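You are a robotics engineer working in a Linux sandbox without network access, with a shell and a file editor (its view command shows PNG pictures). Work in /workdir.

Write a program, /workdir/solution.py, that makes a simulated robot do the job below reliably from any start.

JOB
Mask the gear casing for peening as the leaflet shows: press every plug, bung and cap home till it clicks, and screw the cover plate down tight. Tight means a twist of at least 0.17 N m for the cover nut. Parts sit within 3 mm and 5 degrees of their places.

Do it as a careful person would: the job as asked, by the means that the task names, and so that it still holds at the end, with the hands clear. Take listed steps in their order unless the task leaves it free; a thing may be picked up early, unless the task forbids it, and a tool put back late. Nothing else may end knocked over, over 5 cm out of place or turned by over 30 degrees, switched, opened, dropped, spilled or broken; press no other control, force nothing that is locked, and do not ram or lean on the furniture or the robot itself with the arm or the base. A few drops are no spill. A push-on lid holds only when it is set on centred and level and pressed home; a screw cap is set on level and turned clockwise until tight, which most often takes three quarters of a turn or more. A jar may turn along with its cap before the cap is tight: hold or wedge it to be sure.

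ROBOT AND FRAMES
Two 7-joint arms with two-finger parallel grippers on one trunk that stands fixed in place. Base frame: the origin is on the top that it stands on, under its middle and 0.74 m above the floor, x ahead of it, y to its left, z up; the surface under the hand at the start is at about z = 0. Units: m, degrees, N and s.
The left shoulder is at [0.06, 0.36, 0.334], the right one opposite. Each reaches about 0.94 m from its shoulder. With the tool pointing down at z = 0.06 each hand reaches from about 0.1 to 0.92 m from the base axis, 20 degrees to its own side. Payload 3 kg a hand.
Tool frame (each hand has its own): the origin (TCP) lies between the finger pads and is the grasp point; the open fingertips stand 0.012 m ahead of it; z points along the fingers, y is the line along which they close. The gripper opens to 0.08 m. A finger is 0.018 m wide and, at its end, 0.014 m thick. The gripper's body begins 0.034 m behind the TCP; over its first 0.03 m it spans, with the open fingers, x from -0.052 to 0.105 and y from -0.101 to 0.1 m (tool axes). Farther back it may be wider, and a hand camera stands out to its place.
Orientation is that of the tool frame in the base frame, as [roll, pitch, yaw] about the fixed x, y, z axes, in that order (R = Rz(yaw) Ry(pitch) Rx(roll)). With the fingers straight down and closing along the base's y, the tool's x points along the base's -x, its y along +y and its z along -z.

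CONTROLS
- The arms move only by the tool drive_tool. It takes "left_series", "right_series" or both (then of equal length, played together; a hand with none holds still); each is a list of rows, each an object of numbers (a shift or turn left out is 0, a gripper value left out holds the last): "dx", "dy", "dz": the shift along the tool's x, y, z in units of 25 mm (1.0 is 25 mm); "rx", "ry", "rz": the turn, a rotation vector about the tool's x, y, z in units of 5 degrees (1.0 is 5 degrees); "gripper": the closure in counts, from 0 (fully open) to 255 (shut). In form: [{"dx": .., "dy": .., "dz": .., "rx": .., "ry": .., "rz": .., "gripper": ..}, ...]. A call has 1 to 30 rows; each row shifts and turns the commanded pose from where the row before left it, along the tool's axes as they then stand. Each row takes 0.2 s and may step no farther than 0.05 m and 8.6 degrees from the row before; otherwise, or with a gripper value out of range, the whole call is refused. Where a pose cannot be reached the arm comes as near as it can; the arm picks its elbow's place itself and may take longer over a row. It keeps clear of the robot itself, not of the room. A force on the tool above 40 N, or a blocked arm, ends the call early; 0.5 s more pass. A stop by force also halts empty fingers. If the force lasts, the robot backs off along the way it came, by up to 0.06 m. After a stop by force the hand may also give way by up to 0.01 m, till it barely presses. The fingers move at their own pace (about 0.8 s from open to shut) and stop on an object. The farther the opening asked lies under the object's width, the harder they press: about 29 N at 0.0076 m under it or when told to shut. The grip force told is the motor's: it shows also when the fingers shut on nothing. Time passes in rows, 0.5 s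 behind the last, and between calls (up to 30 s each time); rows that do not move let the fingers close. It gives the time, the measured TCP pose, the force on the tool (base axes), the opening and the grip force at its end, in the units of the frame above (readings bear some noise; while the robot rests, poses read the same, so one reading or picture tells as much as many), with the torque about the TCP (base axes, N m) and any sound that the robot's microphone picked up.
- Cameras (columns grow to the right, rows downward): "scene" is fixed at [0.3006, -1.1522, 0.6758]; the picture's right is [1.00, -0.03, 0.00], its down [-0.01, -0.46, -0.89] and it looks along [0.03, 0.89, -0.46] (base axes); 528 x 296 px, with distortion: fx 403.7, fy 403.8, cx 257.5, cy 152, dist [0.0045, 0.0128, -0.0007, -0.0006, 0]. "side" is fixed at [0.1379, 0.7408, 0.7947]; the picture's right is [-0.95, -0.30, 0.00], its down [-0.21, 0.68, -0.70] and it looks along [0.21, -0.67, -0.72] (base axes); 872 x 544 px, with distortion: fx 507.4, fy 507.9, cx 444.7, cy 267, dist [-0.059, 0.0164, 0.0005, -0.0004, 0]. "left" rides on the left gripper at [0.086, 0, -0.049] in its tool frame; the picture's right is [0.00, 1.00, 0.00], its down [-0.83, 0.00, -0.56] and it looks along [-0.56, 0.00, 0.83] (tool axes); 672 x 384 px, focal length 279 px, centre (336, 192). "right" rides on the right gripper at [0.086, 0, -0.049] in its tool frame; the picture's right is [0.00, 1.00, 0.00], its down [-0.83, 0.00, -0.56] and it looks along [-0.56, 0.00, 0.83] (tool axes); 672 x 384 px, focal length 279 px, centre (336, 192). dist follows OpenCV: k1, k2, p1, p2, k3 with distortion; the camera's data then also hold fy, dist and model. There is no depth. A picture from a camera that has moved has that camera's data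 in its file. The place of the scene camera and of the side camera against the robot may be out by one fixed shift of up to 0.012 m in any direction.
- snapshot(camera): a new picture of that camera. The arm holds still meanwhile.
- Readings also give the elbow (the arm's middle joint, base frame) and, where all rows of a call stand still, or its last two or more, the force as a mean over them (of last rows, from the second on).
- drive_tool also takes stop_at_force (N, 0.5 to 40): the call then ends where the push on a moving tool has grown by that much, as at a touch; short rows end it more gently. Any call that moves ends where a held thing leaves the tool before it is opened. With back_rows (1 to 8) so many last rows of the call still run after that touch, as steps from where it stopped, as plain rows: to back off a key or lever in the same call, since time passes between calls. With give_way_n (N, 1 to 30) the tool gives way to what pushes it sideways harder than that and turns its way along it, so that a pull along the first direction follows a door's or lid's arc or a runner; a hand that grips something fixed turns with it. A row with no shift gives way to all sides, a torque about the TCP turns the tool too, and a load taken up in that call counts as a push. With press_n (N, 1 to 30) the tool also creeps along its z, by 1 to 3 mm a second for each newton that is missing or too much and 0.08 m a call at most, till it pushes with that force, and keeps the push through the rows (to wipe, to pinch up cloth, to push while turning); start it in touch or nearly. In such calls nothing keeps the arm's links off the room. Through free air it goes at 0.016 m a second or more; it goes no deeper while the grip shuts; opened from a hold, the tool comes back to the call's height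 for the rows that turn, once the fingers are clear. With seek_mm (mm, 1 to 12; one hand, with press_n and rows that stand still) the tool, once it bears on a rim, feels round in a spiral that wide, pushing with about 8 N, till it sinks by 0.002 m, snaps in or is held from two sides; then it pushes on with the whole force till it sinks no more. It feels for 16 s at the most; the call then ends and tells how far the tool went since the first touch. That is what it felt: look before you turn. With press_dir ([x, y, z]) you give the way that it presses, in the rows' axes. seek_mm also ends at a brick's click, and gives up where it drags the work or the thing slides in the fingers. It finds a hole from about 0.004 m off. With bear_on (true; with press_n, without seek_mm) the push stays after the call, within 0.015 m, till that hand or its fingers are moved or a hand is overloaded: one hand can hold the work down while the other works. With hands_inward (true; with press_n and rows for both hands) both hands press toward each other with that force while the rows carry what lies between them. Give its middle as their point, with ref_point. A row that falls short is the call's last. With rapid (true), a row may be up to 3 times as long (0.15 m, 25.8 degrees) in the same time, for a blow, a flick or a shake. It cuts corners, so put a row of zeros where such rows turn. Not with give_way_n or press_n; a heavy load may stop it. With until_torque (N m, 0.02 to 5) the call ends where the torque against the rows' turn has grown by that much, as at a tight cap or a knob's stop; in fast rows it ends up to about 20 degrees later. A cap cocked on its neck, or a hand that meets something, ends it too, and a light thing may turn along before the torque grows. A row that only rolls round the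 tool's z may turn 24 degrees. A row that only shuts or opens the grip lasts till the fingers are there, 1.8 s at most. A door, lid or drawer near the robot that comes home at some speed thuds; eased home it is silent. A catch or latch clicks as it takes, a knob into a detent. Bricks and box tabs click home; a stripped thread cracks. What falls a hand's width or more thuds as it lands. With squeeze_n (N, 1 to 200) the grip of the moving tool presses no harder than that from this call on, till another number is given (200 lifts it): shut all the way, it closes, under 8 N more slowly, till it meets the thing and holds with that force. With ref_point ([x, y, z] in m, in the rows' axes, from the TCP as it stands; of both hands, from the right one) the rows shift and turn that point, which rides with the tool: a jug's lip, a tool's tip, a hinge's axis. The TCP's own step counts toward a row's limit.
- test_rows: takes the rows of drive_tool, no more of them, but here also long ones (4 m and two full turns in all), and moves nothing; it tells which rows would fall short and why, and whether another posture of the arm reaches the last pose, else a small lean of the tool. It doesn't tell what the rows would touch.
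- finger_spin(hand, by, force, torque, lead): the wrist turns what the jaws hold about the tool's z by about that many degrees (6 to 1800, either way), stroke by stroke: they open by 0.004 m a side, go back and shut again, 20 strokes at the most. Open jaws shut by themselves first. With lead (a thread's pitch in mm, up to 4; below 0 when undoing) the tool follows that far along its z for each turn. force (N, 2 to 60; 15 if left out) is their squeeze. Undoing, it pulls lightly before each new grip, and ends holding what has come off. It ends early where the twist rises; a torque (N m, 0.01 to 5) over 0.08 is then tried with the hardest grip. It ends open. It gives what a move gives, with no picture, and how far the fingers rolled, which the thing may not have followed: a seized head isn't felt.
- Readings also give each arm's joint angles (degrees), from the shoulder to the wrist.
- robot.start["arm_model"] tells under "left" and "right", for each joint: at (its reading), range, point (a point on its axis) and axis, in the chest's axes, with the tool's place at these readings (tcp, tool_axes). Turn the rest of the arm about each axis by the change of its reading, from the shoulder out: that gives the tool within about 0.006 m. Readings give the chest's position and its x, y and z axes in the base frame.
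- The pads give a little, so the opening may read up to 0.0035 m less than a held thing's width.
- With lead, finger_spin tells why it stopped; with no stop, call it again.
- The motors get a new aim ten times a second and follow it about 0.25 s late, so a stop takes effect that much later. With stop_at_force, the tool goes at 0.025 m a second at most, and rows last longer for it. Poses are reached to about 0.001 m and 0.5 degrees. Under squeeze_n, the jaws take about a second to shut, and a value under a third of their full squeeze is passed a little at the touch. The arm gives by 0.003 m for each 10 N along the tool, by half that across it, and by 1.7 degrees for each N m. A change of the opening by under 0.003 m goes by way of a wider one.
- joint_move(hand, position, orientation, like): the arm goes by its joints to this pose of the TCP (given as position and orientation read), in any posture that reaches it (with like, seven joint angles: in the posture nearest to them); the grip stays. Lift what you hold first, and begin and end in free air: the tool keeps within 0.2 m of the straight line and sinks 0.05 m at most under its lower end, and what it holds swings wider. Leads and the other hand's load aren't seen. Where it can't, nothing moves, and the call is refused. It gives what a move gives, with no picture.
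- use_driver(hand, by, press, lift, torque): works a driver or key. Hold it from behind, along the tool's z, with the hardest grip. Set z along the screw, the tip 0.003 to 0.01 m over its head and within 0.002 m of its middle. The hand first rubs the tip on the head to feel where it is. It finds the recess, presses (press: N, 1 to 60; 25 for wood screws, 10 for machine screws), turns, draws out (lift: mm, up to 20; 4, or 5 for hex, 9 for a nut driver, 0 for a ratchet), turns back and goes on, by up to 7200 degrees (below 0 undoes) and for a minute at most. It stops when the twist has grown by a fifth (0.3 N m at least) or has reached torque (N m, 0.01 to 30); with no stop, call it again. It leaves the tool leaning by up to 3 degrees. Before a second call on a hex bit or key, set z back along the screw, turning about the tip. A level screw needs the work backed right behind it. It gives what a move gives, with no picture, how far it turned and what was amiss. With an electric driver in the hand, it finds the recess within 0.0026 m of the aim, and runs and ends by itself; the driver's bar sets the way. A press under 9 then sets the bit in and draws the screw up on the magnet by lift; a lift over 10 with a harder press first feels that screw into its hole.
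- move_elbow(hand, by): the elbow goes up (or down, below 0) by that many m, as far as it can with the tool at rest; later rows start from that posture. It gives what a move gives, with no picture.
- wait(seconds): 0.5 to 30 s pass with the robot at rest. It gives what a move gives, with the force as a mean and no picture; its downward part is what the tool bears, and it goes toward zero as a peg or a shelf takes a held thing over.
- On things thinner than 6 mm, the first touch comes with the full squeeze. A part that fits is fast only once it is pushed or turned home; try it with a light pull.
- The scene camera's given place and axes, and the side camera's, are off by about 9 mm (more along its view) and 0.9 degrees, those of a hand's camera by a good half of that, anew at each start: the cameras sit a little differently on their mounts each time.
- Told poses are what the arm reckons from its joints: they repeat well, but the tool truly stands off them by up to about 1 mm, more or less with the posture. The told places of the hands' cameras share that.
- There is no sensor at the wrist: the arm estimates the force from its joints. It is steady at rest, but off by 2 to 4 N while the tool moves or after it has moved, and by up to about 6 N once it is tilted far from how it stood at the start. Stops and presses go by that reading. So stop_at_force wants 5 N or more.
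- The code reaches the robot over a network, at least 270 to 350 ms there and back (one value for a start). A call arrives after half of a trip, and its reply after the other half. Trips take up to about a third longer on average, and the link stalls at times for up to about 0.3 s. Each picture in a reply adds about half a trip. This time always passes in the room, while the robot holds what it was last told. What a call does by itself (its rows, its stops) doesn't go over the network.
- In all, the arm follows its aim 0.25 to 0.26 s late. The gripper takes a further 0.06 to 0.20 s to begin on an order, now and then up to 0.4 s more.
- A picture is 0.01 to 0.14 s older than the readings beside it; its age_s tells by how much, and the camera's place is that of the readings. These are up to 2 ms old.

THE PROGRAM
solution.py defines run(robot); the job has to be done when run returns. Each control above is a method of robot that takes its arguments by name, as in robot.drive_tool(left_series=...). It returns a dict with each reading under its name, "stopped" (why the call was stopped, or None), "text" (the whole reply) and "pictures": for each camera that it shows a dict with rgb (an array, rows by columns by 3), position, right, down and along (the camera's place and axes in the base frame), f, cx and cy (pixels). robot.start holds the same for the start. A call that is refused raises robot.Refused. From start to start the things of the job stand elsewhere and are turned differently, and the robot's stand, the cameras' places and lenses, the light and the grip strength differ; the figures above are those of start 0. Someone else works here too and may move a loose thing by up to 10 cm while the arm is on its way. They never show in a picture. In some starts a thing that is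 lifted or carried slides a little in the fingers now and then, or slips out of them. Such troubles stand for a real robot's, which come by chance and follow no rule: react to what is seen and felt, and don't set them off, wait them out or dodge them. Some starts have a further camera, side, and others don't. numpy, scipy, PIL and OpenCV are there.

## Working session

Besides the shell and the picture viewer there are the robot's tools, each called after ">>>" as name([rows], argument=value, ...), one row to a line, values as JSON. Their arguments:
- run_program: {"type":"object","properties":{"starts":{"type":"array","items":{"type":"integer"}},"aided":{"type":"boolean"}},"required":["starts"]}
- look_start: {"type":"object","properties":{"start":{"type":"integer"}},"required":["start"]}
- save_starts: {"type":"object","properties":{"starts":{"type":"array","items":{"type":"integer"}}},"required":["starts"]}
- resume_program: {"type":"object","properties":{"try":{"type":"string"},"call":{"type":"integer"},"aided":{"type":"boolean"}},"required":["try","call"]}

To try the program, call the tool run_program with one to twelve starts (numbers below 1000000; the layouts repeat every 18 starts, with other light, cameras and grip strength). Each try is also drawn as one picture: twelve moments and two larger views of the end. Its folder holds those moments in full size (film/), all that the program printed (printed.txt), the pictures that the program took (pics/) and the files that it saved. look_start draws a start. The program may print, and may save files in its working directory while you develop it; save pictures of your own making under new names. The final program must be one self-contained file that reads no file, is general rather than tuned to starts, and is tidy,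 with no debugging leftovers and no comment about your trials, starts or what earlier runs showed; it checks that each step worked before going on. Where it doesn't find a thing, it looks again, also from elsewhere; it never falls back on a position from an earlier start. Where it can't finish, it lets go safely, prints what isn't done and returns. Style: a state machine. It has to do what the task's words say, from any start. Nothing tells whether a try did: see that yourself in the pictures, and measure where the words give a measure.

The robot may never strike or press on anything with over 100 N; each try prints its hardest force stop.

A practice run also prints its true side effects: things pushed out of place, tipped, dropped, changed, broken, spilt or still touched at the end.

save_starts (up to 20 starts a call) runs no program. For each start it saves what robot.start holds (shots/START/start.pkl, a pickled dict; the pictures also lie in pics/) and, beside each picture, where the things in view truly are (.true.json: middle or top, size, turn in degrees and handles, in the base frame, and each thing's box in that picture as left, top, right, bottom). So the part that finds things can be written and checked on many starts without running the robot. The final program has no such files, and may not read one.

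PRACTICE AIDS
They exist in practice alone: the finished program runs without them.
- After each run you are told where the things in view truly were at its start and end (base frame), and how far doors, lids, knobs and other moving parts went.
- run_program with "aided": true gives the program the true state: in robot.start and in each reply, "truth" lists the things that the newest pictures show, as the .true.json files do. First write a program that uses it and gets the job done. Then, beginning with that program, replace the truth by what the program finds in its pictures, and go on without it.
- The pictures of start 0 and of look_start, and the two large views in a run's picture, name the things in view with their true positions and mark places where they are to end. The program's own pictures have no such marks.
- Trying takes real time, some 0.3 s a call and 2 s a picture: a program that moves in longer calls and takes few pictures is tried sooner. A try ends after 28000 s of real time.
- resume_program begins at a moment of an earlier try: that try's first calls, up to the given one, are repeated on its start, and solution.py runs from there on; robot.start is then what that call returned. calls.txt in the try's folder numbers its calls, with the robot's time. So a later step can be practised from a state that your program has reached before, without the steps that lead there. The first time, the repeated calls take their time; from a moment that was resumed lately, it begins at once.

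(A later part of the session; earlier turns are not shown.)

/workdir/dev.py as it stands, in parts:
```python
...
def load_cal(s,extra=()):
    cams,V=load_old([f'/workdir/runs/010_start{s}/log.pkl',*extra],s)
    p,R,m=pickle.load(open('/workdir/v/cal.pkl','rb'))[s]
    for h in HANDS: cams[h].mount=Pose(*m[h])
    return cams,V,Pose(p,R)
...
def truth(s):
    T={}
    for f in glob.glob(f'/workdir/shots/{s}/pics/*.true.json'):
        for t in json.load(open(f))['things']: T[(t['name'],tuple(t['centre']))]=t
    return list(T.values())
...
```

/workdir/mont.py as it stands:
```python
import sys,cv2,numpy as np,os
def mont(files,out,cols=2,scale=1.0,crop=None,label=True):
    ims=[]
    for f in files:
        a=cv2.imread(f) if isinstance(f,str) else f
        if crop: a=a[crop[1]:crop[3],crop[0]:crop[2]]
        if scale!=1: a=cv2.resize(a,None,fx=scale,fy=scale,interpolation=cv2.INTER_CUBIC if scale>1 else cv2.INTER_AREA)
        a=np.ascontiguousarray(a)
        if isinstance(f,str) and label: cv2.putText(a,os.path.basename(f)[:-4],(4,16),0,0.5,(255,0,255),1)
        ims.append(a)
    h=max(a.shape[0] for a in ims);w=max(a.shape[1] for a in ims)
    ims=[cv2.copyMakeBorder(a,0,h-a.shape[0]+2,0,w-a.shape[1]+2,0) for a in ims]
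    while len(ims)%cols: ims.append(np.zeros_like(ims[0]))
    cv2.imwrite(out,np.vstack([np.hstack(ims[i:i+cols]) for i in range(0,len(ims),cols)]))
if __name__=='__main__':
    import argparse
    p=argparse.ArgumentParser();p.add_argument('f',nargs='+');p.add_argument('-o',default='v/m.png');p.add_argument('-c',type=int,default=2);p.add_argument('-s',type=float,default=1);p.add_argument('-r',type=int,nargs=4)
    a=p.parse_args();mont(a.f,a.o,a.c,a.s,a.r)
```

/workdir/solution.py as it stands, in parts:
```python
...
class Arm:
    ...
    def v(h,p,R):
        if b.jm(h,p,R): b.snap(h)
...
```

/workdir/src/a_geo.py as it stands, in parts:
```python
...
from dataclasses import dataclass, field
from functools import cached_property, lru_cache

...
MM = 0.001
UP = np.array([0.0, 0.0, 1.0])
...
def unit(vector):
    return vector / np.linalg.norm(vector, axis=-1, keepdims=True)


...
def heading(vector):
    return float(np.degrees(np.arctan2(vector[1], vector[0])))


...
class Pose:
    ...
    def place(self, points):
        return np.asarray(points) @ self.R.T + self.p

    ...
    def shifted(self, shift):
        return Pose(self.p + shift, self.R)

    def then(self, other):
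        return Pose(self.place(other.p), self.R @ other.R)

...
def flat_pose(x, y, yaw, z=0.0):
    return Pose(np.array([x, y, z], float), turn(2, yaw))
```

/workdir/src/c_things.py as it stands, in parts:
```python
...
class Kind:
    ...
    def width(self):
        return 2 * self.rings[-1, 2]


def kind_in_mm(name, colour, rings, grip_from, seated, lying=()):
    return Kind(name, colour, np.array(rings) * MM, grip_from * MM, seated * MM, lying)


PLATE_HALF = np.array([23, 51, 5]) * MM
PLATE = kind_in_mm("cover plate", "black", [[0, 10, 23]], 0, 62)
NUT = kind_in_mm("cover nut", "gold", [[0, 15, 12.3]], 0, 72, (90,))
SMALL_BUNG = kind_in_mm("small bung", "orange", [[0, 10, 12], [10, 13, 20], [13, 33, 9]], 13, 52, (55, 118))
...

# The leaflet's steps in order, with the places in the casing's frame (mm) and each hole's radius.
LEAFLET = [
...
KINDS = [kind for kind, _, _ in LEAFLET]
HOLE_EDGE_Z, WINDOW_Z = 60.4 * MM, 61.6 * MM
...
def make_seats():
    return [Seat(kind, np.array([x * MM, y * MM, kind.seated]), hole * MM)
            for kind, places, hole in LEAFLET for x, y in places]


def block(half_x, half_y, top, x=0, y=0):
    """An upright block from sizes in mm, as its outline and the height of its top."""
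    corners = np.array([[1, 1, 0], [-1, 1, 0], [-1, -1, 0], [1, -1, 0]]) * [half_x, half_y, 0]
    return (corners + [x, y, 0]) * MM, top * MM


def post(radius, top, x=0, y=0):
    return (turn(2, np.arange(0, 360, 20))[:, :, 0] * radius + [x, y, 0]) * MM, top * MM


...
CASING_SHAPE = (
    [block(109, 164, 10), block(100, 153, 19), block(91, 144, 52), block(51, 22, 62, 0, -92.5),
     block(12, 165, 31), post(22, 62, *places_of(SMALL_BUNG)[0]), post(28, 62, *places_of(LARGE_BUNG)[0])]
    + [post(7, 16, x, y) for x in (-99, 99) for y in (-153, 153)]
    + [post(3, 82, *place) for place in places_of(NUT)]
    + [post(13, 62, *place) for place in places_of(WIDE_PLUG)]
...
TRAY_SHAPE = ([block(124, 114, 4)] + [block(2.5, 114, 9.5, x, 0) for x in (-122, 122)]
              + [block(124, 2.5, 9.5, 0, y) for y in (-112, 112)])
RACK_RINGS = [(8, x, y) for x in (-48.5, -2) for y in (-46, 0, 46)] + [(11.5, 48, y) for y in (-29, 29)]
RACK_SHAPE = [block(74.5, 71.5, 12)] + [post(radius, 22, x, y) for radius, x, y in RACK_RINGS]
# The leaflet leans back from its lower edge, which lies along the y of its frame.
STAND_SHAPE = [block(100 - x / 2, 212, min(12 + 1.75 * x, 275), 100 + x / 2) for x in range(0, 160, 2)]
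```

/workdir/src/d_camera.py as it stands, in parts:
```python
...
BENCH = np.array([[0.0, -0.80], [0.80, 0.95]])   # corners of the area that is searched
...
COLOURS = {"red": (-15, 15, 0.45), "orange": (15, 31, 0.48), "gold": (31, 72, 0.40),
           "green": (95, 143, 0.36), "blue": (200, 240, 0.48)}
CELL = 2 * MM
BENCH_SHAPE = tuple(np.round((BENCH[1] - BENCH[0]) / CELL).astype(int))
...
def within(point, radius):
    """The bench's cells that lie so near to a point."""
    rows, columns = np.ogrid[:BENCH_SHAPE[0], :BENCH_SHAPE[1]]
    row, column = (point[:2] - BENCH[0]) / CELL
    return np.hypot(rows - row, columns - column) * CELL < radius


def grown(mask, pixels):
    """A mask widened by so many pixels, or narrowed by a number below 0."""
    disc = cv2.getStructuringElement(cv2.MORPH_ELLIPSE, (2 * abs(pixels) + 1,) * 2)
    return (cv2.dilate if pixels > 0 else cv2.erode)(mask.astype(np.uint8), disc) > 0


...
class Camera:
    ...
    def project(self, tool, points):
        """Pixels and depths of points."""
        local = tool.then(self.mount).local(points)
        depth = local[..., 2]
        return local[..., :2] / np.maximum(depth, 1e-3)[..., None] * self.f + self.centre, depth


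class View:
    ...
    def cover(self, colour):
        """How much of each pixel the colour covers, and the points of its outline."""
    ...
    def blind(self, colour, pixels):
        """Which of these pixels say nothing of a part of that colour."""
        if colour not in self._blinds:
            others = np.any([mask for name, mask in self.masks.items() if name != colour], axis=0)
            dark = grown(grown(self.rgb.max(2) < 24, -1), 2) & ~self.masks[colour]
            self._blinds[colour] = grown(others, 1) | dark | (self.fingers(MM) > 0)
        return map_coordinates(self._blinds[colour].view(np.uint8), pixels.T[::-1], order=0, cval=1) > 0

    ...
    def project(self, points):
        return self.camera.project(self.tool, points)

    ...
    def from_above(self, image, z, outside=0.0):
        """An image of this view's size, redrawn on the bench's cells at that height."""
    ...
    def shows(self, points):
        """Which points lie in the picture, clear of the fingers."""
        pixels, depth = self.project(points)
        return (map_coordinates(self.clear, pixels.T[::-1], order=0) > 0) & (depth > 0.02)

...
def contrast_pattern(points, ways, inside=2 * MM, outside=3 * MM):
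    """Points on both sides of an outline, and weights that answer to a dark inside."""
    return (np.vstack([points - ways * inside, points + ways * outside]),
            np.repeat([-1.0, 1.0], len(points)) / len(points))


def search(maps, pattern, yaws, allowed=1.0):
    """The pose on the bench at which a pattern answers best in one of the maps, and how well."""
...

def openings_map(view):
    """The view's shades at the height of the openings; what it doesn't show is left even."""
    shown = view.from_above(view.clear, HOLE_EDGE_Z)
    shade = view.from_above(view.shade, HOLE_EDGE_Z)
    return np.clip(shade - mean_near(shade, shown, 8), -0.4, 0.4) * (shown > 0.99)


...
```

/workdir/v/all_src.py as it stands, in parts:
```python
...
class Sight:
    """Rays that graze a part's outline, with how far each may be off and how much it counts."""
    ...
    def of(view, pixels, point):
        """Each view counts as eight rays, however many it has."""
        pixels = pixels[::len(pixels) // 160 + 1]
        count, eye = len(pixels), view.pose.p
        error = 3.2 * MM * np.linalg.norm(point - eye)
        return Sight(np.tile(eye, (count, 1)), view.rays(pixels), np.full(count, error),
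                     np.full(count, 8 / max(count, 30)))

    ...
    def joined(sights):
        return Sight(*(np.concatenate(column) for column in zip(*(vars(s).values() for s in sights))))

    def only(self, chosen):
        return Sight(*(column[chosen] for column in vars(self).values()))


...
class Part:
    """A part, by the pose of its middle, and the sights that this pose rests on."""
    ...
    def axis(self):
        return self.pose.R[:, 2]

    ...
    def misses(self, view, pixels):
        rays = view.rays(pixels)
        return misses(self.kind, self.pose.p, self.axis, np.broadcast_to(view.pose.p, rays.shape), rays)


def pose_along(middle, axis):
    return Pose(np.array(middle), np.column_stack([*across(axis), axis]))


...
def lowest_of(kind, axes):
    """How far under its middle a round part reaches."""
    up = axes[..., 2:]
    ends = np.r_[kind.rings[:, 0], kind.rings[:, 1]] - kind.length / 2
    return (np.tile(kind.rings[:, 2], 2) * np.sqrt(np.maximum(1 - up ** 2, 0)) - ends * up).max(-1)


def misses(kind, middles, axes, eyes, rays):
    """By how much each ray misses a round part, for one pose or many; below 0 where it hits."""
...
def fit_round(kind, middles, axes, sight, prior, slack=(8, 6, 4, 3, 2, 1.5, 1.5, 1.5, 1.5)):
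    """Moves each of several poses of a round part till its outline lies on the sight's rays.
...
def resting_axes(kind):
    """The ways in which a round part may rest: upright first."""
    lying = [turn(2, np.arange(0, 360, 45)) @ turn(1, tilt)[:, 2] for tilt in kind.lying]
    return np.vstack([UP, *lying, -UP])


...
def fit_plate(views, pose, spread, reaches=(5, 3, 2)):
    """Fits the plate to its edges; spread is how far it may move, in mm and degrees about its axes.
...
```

View /workdir/v/m.png

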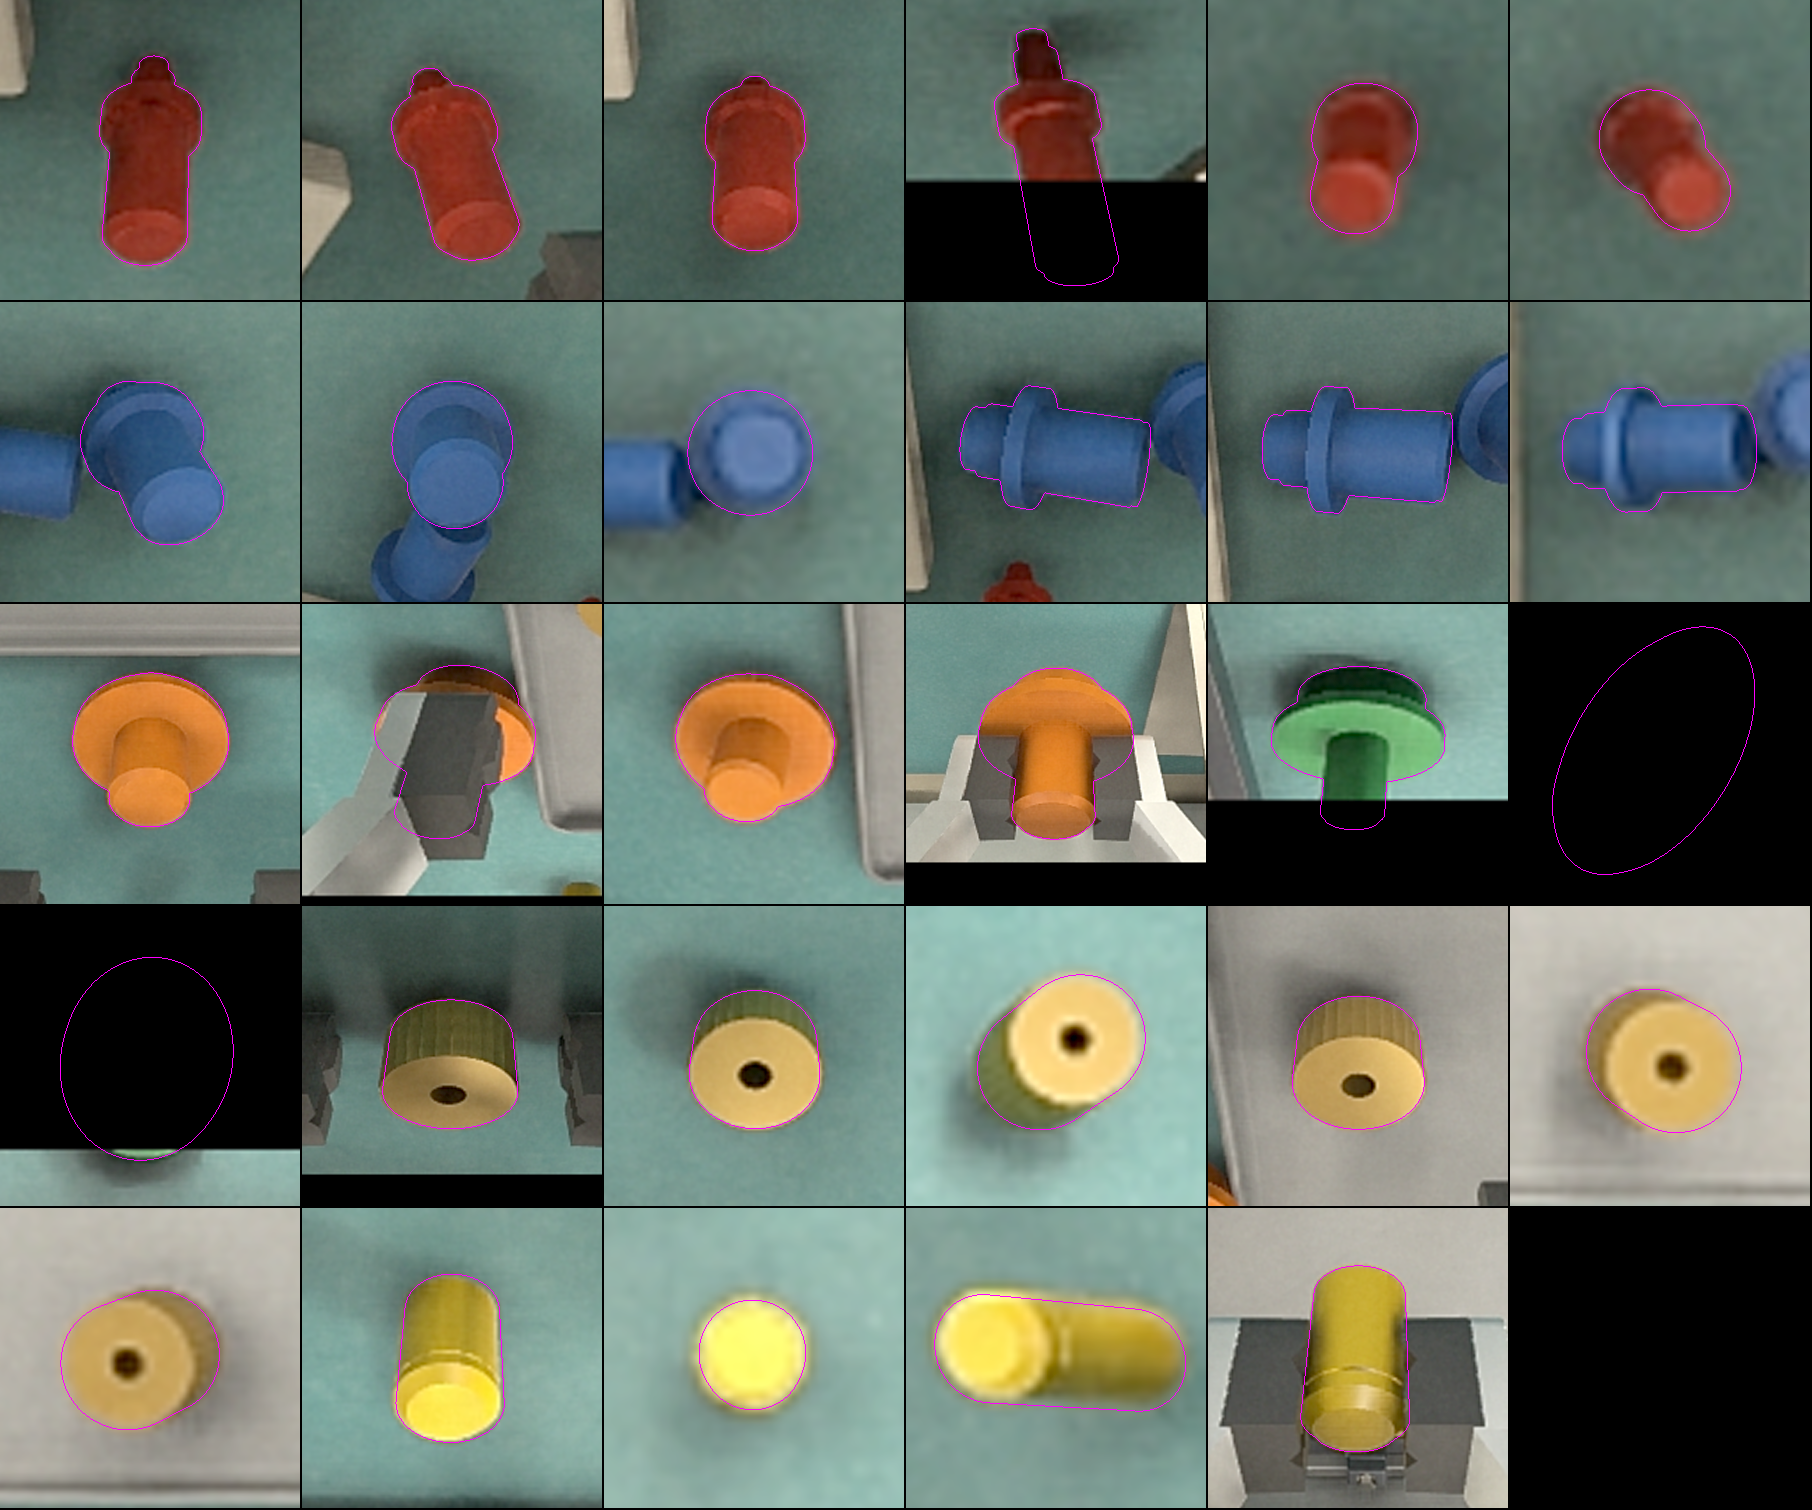

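```bash
cd /workdir; python3 - <<'E'
s=open('src/c_things.py').read()
a=s.index('NUT = kind_in_mm'); b=s.index('# The leaflet\'s steps')
s=s[:a]+'''NUT = kind_in_mm("cover nut", "gold", [[0, 3.3, 6], [3.3, 14.8, 12.2]], 0, 72, (90,))
SMALL_BUNG = kind_in_mm("small bung", "orange", [[0, 10, 13.5], [10, 13.6, 20], [13.6, 32, 9.1], [32, 33, 8]],
                        13.6, 52, (57, 120))
LARGE_BUNG = kind_in_mm("large bung", "green", [[0, 10, 19.6], [10, 13.6, 26], [13.6, 32, 9.1], [32, 33, 8]],
                        13.6, 52, (57, 132))
WIDE_PLUG = kind_in_mm("wide plug", "blue", [[0, 3, 6.1], [3, 10, 7.1], [10, 13.6, 11.5], [13.6, 33, 8]],
                       13.6, 52, (65, 101))
STUD_CAP = kind_in_mm("stud cap", "gold", [[0, 20.5, 7.5], [20.5, 22, 6]], 0, 56, (90,))
SMALL_PLUG = kind_in_mm("small plug", "red", [[0, 3, 2.6], [3, 10, 3.7], [10, 13.6, 8], [13.6, 32, 6], [32, 33, 5]],
                        13.6, 52, (62, 96))

'''+s[b:]
s=s.replace('''        return 2 * self.rings[-1, 2]''','''        """The width where it is gripped."""
        return 2 * self.rings[np.argmax(self.rings[:, 1] - self.rings[:, 0]), 2]''')
s=s.replace('''RACK_RINGS = [(8, x, y) for x in (-48.5, -2) for y in (-46, 0, 46)] + [(11.5, 48, y) for y in (-29, 29)]
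RACK_SHAPE = [block(74.5, 71.5, 12)] + [post(radius, 22, x, y) for radius, x, y in RACK_RINGS]''','''RACK_SHAPE = ([block(74.5, 71.5, 12)] + [post(8, 22, x, y) for x in (-48.5, -2) for y in (-46, 0, 46)]
              + [post(11.5, 22, 48, y) for y in (-29, 29)])''')
open('src/c_things.py','w').write(s)
s=open('src/d_camera.py').read()
s=s.replace('''def openings_map(view):
    """The view's shades at the height of the openings; what it doesn't show is left even."""
    shown = view.from_above(view.clear, HOLE_EDGE_Z)
    shade = view.from_above(view.shade, HOLE_EDGE_Z)''','''def shade_map(view, z=HOLE_EDGE_Z, shade=None):
    """The view's shades on the bench's cells at that height; what it doesn't show is left even."""
    shown = view.from_above(view.clear, z)
    shade = view.from_above(view.shade if shade is None else shade, z)''').replace('openings_map','shade_map')
open('src/d_camera.py','w').write(s)
E
cat > src/f_room.py <<'E'


# ------------------------------------------------------------------- room

FINE_SHAPE = (2 * BENCH_SHAPE[0], 2 * BENCH_SHAPE[1])   # height maps have cells of 1 mm
CLUTTER_HEIGHT, WALL_HEIGHT = 0.17, 0.9


def cells_of(points, origin=BENCH[0], shape=FINE_SHAPE):
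    cells = np.rint((points[..., :2] - origin) / MM).astype(int)
    return np.clip(cells[..., 0], 0, shape[0] - 1), np.clip(cells[..., 1], 0, shape[1] - 1)


def stamp(heights, pose, shape):
    """Raises a height map to the blocks of a shape."""
    for outline, top in shape:
        mask = np.zeros(FINE_SHAPE, np.uint8)
        corners = (pose.place(outline)[:, :2] - BENCH[0]) / MM
        cv2.fillConvexPoly(mask, np.rint(corners[:, ::-1] * 16).astype(np.int32), 1, shift=4)
        np.maximum(heights, top, out=heights, where=mask > 0)


def rim_of(outline, count=40):
    """Points along a convex outline, and the ways outward."""
    sides = np.roll(outline, -1, 0) - outline
    points = outline[:, None] + sides[:, None] * np.linspace(0.04, 0.96, count)[:, None]
    return points.reshape(-1, 3), np.repeat(unit(np.cross(sides, UP)), count, axis=0)


def find_outline(mat, points, ways, yaws):
    """The pose of an outline with mat outside it and none inside, or None."""
    pose, score = search([mat], contrast_pattern(points, ways, 4 * MM, 4 * MM), yaws)
    spots, weights = contrast_pattern(points, ways, 2 * MM, 2 * MM)
    smooth = cv2.GaussianBlur(mat, (0, 0), 1.0)

    def moved(change):
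        return pose.then(flat_pose(change[0] * MM, change[1] * MM, change[2] / 2))

    def misfit(change):
        cells = (moved(change).place(spots)[:, :2] - BENCH[0]) / CELL
        return -weights @ map_coordinates(smooth, cells.T, order=1)

    best = minimize(misfit, np.zeros(3), method="Nelder-Mead", options={"initial_simplex": 2 * np.eye(4, 3)})
    return moved(best.x) if score > 0.5 else None


class Room:
    """What is known of the bench: the furniture as height maps, and the parts."""

    def __init__(self):
        self.seats = make_seats()
        self.casing = None
        self.loose, self.fitted = [], []
        self.ground = np.zeros(FINE_SHAPE, np.float32)   # the top of all that isn't a part
        self.floor = self.ground                         # the same without rims, rings and studs
        self.barred = np.zeros(FINE_SHAPE, bool)         # where no part can rest

    def furnish(self, views):
        """Maps the casing, tray, rack, leaflet, clutter and wall; tells if the leaflet was found."""
        shown = np.max([view.from_above(view.clear, 9 * MM) for view in views], axis=0) > 0.99
        mat = np.max([view.from_above(view.mat * view.clear, 9 * MM) for view in views], axis=0)
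        self.ground = np.zeros(FINE_SHAPE, np.float32)
        stamp(self.ground, self.casing, CASING_SHAPE)

        def unclaimed():
            return np.where(shown & (self.ground[::2, ::2] == 0), mat, np.float32(0.5))

        tray = find_outline(unclaimed(), *rim_of(TRAY_SHAPE[0][0]), range(-90, 90, 3))
        if tray:
            stamp(self.ground, tray, TRAY_SHAPE)
        rack = find_outline(unclaimed(), *rim_of(RACK_SHAPE[0][0]), range(-45, 45, 3))
        if rack:
            stamp(self.ground, self._turned_rack(views, rack), RACK_SHAPE)
        points, ways = rim_of(block(15, 210, 0, 15)[0], 60)
        front = (ways[:, 0] < 0.5) & ((ways[:, 0] < -0.5) | (np.arange(len(ways)) % 3 == 0))
        stand = find_outline(unclaimed(), points[front], ways[front], range(-30, 30, 2))
        tall = np.zeros(FINE_SHAPE, np.float32)
        if stand:
            stamp(tall, stand, STAND_SHAPE)
        self._add_clutter(tall, mat > 0.5)
        self.barred = tall > 0
        self.ground = np.maximum(self.ground, tall)
        self.floor = cv2.morphologyEx(self.ground, cv2.MORPH_OPEN, np.ones((27, 27), np.uint8))
        return stand is not None

    @staticmethod
    def _turned_rack(views, rack):
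        """The rack's pose, turned by quarters so that its sockets lie where they show."""
        rims = [rim_of(outline, 1) for outline, _ in RACK_SHAPE[1:]]
        pattern = contrast_pattern(*map(np.vstack, zip(*rims)), 6 * MM, -2 * MM)
        turned, _ = search([shade_map(view, 22 * MM) for view in views if view.shows(rack.p[None])[0]], pattern,
                           heading(rack.R[:, 0]) + np.arange(0, 360, 90), within(rack.p, 5 * MM))
        return Pose(rack.p, turned.R) if turned else rack

    def _add_clutter(self, tall, mat):
        """Whatever hides the mat and reaches back to the wall is taken to be tall."""
        rows, columns = (np.nonzero(mat.sum(axis) > 25)[0] for axis in (1, 0))
        unknown = ~mat & ~grown((self.ground + tall)[::2, ::2] > 0, 3)
        unknown[:round((self.casing.p[0] - BENCH[0, 0]) / CELL)] = False
        unknown[:, :columns[0] + 4] = unknown[:, columns[-1] - 4:] = False
        _, labels = cv2.connectedComponents(grown(grown(unknown, -10), 10).view(np.uint8))
        clutter = (labels > 0) & np.isin(labels, labels[rows[-1] - 12:])
        tall[np.repeat(np.repeat(clutter, 2, 0), 2, 1) & (tall == 0)] = CLUTTER_HEIGHT
        tall[2 * rows[-1]:] = WALL_HEIGHT

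    def heights(self, without=None):
        """The height map with the parts on it."""
        heights = self.ground.copy()
        for part in self.loose + self.fitted:
            if part is not without:
                skin = part.skin()
                np.maximum.at(heights, cells_of(skin), skin[:, 2])
        return heights

    def seat_pose(self, seat):
        """The pose of a part's middle when it is home there."""
        return self.casing.then(flat_pose(*seat.at[:2], 90 * (seat.kind is PLATE),
                                          seat.at[2] + seat.kind.length / 2))

    # -- round parts in pictures

    def _usable(self, view, pixels, colour, middle, without=None):
        """Which pixels could show a part at that place: nothing hides it, no other part is there."""
        eye = view.pose.p
        back = np.linalg.norm(middle - eye) - np.arange(0, 0.12, 3 * MM)
        points = eye + view.rays(pixels)[:, None] * back[back > 0, None]
        ground = self.ground[cells_of(points)]
        level = min(self.floor[cells_of(middle)], middle[2])
        hidden = (ground + 3 * MM > points[..., 2]) & (ground > level + 6 * MM)
        usable = ~view.blind(colour, pixels) & ~hidden.any(1)
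        for part in self.loose + self.fitted:
            if part is not without and part.kind.colour == colour:
                usable &= part.misses(view, pixels) > 3.5 * MM * np.linalg.norm(part.pose.p - eye)
        return usable

    def sight(self, view, kind, middle, spare, without=None):
        """The rays of a view along the outline of that colour, near a place."""
        pixels = view.cover(kind.colour)[1]
        off = np.cross(view.rays(pixels), middle - view.pose.p)
        pixels = pixels[np.linalg.norm(off, axis=1) < np.hypot(kind.radius, kind.length / 2) + spare]
        pixels = pixels[self._usable(view, pixels, kind.colour, middle, without)]
        return Sight.of(view, pixels, middle)

    def overlap(self, view, kind, middles, axes, without=None):
        """For poses near each other: the shares of the part's outline that show its colour, that
        don't, and that the colour spills over it."""
        middle = np.median(middles, axis=0)
        centre, depth = view.project(middle)
        radius = (np.hypot(kind.radius, kind.length / 2) + 9 * MM) * view.camera.f / max(depth, 0.02)
        if depth < 0.03 or (abs(centre - view.camera.centre) > view.camera.centre + radius).any():
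            return np.zeros((3, len(middles)))
        steps = np.arange(-round(radius), radius, max(1, round(radius / 20)))
        pixels = np.rint(centre) + np.stack(np.meshgrid(steps, steps), -1).reshape(-1, 2)
        rays = view.rays(pixels)
        miss = misses(kind, middles, axes, np.broadcast_to(view.pose.p, rays.shape), rays)
        usable = self._usable(view, pixels, kind.colour, middle, without)
        share = map_coordinates(view.cover(kind.colour)[0].astype(np.float32), pixels.T[::-1], order=0) > 0.5
        inside, around = miss < 0, (miss >= 0) & (miss < 4 * MM)
        counts = [(inside & share & usable), (inside & ~share & usable), (around & share & usable)]
        return np.sum(counts, axis=2) / np.maximum(inside.sum(1), 1)

    def match(self, views, kind, middles, axes, without=None):
        """How well each pose agrees with the views, from 0 to 1, and how many views' worth shows."""
        hit, lack, spill = sum(self.overlap(view, kind, middles, axes, without) for view in views)
        return hit / (hit + lack + spill + 0.02), hit + lack

    def _resting(self, kind, middles, axes):
        """A prior for fits: the parts rest on the floor under them and keep their tilts."""
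        floors, tilts = self.floor[cells_of(middles)], axes[:, 2]
        upright = abs(tilts) > 0.95

        def prior(moved, leaned):
            sunk = (floors + lowest_of(kind, leaned) - moved[..., 2]) / (2 * MM)
            lean = np.where(upright[:, None], leaned * [1, 1, 0] / 0.06, (leaned - axes) * UP / 0.12)
            return np.concatenate([sunk[..., None], lean], -1)
        return prior

    def _spots(self, view, colour):
        """Pixels amid the patches of a colour that no known part accounts for."""
        mask = view.masks[colour].copy()
        pixels = np.argwhere(mask)[:, ::-1]
        for part in self.loose + self.fitted:
            if part.kind.colour == colour and len(pixels):
                known = pixels[part.misses(view, pixels) < 2 * MM]
                mask[known[:, 1], known[:, 0]] = False
        count, labels, stats, _ = cv2.connectedComponentsWithStats(mask.view(np.uint8))
        for label in np.nonzero(stats[1:count, cv2.CC_STAT_AREA] > 25)[0] + 1:
            patch = np.argwhere(labels == label)[:, ::-1]
            middle = self._landing(view, patch.mean(0), np.array([12 * MM]))
            if middle is None:
                continue
            area = len(patch) * (view.project(middle[0])[1] / view.camera.f) ** 2
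            whole = max(2 * kind.radius * kind.length for kind in KINDS if kind.colour == colour)
            if 40 * MM ** 2 < area < 4 * whole:
                yield patch.mean(0)
                if area > 0.7 * whole:                   # perhaps two parts that touch
                    offsets = patch - patch.mean(0)
                    first = offsets @ np.linalg.svd(offsets, full_matrices=False)[2][0] > 0
                    yield from (patch[first].mean(0), patch[~first].mean(0))

    def _landing(self, view, pixel, heights):
        """Where a pixel's ray comes down to those heights over the floor; None if no part can be there."""
        line = view.pose.p + np.outer(np.arange(0.04, 0.8, MM), view.rays(pixel))
        cells = cells_of(line)
        low = line[:, 2] - self.floor[cells] < heights[:, None]
        steps = low.argmax(1)
        inside = (line[steps, :2] > BENCH[0]) & (line[steps, :2] < BENCH[1])
        return line[steps] if low.any(1).all() and inside.all() and not self.barred[cells][steps].all() else None

    def _candidate(self, views, view, colour, pixel):
        """The part of that colour that best explains the patch at this pixel, or None."""
        best, found = 0.0, None
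        for kind in KINDS:
            axes = resting_axes(kind)
            middles = self._landing(view, pixel, lowest_of(kind, axes)) if kind.colour == colour else None
            if middles is None:
                continue
            sight = Sight.joined([self.sight(each, kind, middles[0], 12 * MM) for each in views])
            sight = sight.only(slice(None, None, len(sight.rays) // 350 + 1))
            sight.weights *= 2
            middles, axes = fit_round(kind, middles, axes, sight, self._resting(kind, middles, axes))
            scores, _ = self.match(views, kind, middles, axes)
            scores += 0.02 * (axes[:, 2] > 0.95)
            if scores.max() > best:
                best, found = scores.max(), Part(kind, pose_along(middles[scores.argmax()], axes[scores.argmax()]))
        return found

    def _add_sights(self, part, views):
        """Adds what these views show of a part, and fits it to the sharpest of all its sights."""
        for view in views:
            sight = self.sight(view, part.kind, part.pose.p, 5 * MM, part)
            near = abs(misses(part.kind, part.pose.p, part.axis, sight.eyes, sight.rays)) < 2 * MM + sight.errors
            if near.sum() > 12:
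                part.sights.append(sight.only(near))
        part.sights = sorted(part.sights, key=lambda sight: sight.errors[0])[:7]
        if part.sights:
            part.pose = self._refitted(part, Sight.joined(part.sights), (3, 2, 1.5, 1.5, 1.5))

    def _refitted(self, part, sight, slack):
        middles, axes = part.pose.p[None], part.axis[None]
        middles, axes = fit_round(part.kind, middles, axes, sight, self._resting(part.kind, middles, axes), slack)
        return pose_along(middles[0], axes[0])

    def detect(self, views):
        """Adds the round parts that these views show and that aren't known yet."""
        candidates = {}
        for least in (0.84, 0.76, 0.62):
            for view, colour in product(views, COLOURS):
                for pixel in list(self._spots(view, colour)):
                    if any(part.kind.colour == colour and part.misses(view, pixel[None])[0] < 0
                           for part in self.loose):
                        continue
                    key = (view, colour, *np.rint(pixel))
                    if key not in candidates:
                        candidates[key] = self._candidate(views, view, colour, pixel)
                    part = candidates[key]
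                    if part:
                        score, shown = self.match(views, part.kind, part.pose.p[None], part.axis[None])
                        if score[0] > least and shown[0] > 0.55:
                            self._add_sights(part, views)
                            self.loose.append(part)

    def review(self, view):
        """Checks the loose round parts against a new view: refines them, or drops those that are gone."""
        for part in [part for part in self.loose if part.kind is not PLATE]:
            score, shown = self.match([view], part.kind, part.pose.p[None], part.axis[None], part)
            if shown[0] < 0.5:
                continue
            if score[0] < 0.75:
                sight = self.sight(view, part.kind, part.pose.p, 8 * MM, part)
                pose = self._refitted(part, sight, (16, 12, 8, 6, 4, 3, 2, 2))
                score, _ = self.match([view], part.kind, pose.p[None], pose.R[None, :, 2], part)
                if score[0] < 0.55:
                    self.loose.remove(part)
                    continue
                if np.linalg.norm(pose.p - part.pose.p) > 4 * MM:
                    part.pose, part.sights = pose, []
            self._add_sights(part, [view])
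        self.detect([view])

    # -- the plate

    def detect_plate(self, views):
        """Adds the plate, if these views show it lying about."""
        pattern = contrast_pattern(*rim_of(block(*PLATE_HALF[:2] / MM, 0)[0], 20), 4 * MM, 5 * MM)
        floor, best, found = self.floor[::2, ::2], 0.6, None
        free = ~grown(self.barred[::2, ::2], 10)
        for level, allowed in ((2 * MM, free & (floor < 20 * MM)), (62 * MM, free & (floor > 40 * MM))):
            maps = [shade_map(view, level + 8 * MM, view.plate_shade) for view in views]
            shown = sum(plan != 0 for plan in maps)
            mean = sum(maps) / np.maximum(shown, 1).astype(np.float32)
            pose, _ = search([mean], pattern, range(0, 180, 4), allowed)
            under = max(level, self.floor[cells_of(pose.p)])
            pose, share = fit_plate(views, pose.shifted(UP * (under + PLATE_HALF[2])), [8, 8, 3, 2, 2, 5])
            if share > best:
                best, found = share, Part(PLATE, pose, list(views))
        if found:
            self.loose.append(found)
E
sed -i 's/^from functools import cached_property, lru_cache/from functools import cached_property, lru_cache\nfrom itertools import product/' src/a_geo.py
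cat >> dev.py <<'E'
def compare(room,s):
    T=truth(s);used=set();out=[]
    for t in T:
        c=[(np.linalg.norm(p.pose.p-t['centre']),i) for i,p in enumerate(room.loose) if p.kind.name==t['name']]
        d,i=min(c) if c else (1,None)
        if d>0.02: out.append(f"MISS {t['name']} {t['centre']} t{t['tilt']}"); continue
        used.add(i);p=room.loose[i];e=(p.pose.p-t['centre'])*1000
        if d>0.0035 or abs(p.tilt-t['tilt'])>6: out.append(f"{t['name']} {t['centre']} e{np.round(e,1)} t{t['tilt']}/{p.tilt:.0f} n{len(p.sights)}")
    for i,p in enumerate(room.loose):
        if i not in used: out.append(f"extra {p.kind.name} {np.round(p.pose.p*1000)} t{p.tilt:.0f} n{len(p.sights)}")
    return out
def hpic(room,h=None):
    h=room.heights() if h is None else h
    return cv2.applyColorMap(np.uint8(np.clip(np.sqrt(np.maximum(h,0)/0.2),0,1)*255),cv2.COLORMAP_TURBO)
E
cat > t5.py <<'E'
from dev import *
ims=[]
for s in map(int,sys.argv[1:]):
    cams,V,c=load_cal(s); r=Room(); r.casing=c
    t=time.time(); ok=r.furnish(V); t1=time.time(); r.detect(V); t2=time.time(); r.detect_plate(V); t3=time.time()
    print(s,ok,len(r.loose),'%.1f %.1f %.1f'%(t1-t,t2-t1,t3-t2)); print(*['   '+x for x in compare(r,s)],sep='\n')
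    a=hpic(r); m=np.median([np.stack([v.from_above(v.rgb[...,k],.009,np.nan) for k in (2,1,0)],-1) for v in V[:1]],0)
    import warnings; warnings.simplefilter('ignore')
    m=np.nanmedian([np.stack([v.from_above(v.rgb[...,k],.009,np.nan) for k in (2,1,0)],-1) for v in V],0); m=cv2.resize(np.uint8(np.nan_to_num(m)),None,fx=2,fy=2)
    e=cv2.Canny(np.uint8(np.clip(r.heights()*4000,0,255)),20,20)>0; m[e]=(255,0,255)
    ims+=[cv2.resize(x,None,fx=.55,fy=.55,interpolation=cv2.INTER_AREA) for x in (a,m)]
mont(ims,'v/m.png',2)
E
python3 t5.py 0 2 6 13
```

```text
0 True 19 1.7 3.8 1.2
   extra cover nut [ 455. -245.   11.] t0 n5
   extra small bung [ 670. -717.   16.] t119 n1
   extra small bung [ 707. -708.   20.] t57 n1
2 True 16 1.8 2.7 1.2
   MISS cover plate [0.32, -0.065, 0.009] t0
   extra cover nut [566. -44.   9.] t1 n4
6 True 16 1.7 2.5 1.2
   MISS cover plate [0.443, -0.296, 0.009] t0
   small plug [0.202, 0.241, 0.017] e[ 1.1  6.6 -1.5] t0/0 n5
   small plug [0.345, 0.258, 0.029] e[ 1.5  6.2 -1.1] t0/1 n5
   small plug [0.461, 0.34, 0.017] e[ 1.2  6.5 -0.8] t0/0 n4
   small plug [0.465, 0.007, 0.017] e[ 1.2  6.3 -0.8] t0/0 n5
   small plug [0.271, 0.292, 0.029] e[ 1.   6.8 -1.1] t0/1 n4
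   small plug [0.487, 0.088, 0.017] e[ 1.3  6.1 -0.9] t0/1 n5
   wide plug [0.404, 0.27, 0.029] e[ 1.2  6.2 -1.1] t4/2 n5
   wide plug [0.413, 0.143, 0.017] e[ 1.5  6.  -1.6] t0/1 n7
   large bung [0.498, -0.198, 0.017] e[ 1.5  5.8 -0.6] t0/0 n4
   small bung [0.194, -0.33, 0.017] e[ 0.7  6.3 -0.3] t0/1 n3
   stud cap [0.129, -0.196, 0.011] e[ 0.4  5.7 -1.2] t0/0 n3
   stud cap [0.458, -0.417, 0.015] e[0.6 5.9 1.4] t0/1 n3
   stud cap [0.264, -0.422, 0.015] e[0.7 5.9 0.8] t0/0 n3
   stud cap [0.374, -0.212, 0.011] e[1.2 5.6 1. ] t0/1 n5
   cover nut [0.576, -0.268, 0.008] e[ 5.4  4.2 -0.2] t0/180 n2
   extra cover nut [ 139. -239.    7.] t0 n3
13 True 17 1.7 2.7 1.2
   cover plate [0.161, 0.126, 0.005] e[ 0.7  2.5 -2.4] t0/3 n8
   extra cover nut [ 283. -274.    8.] t1 n3
```

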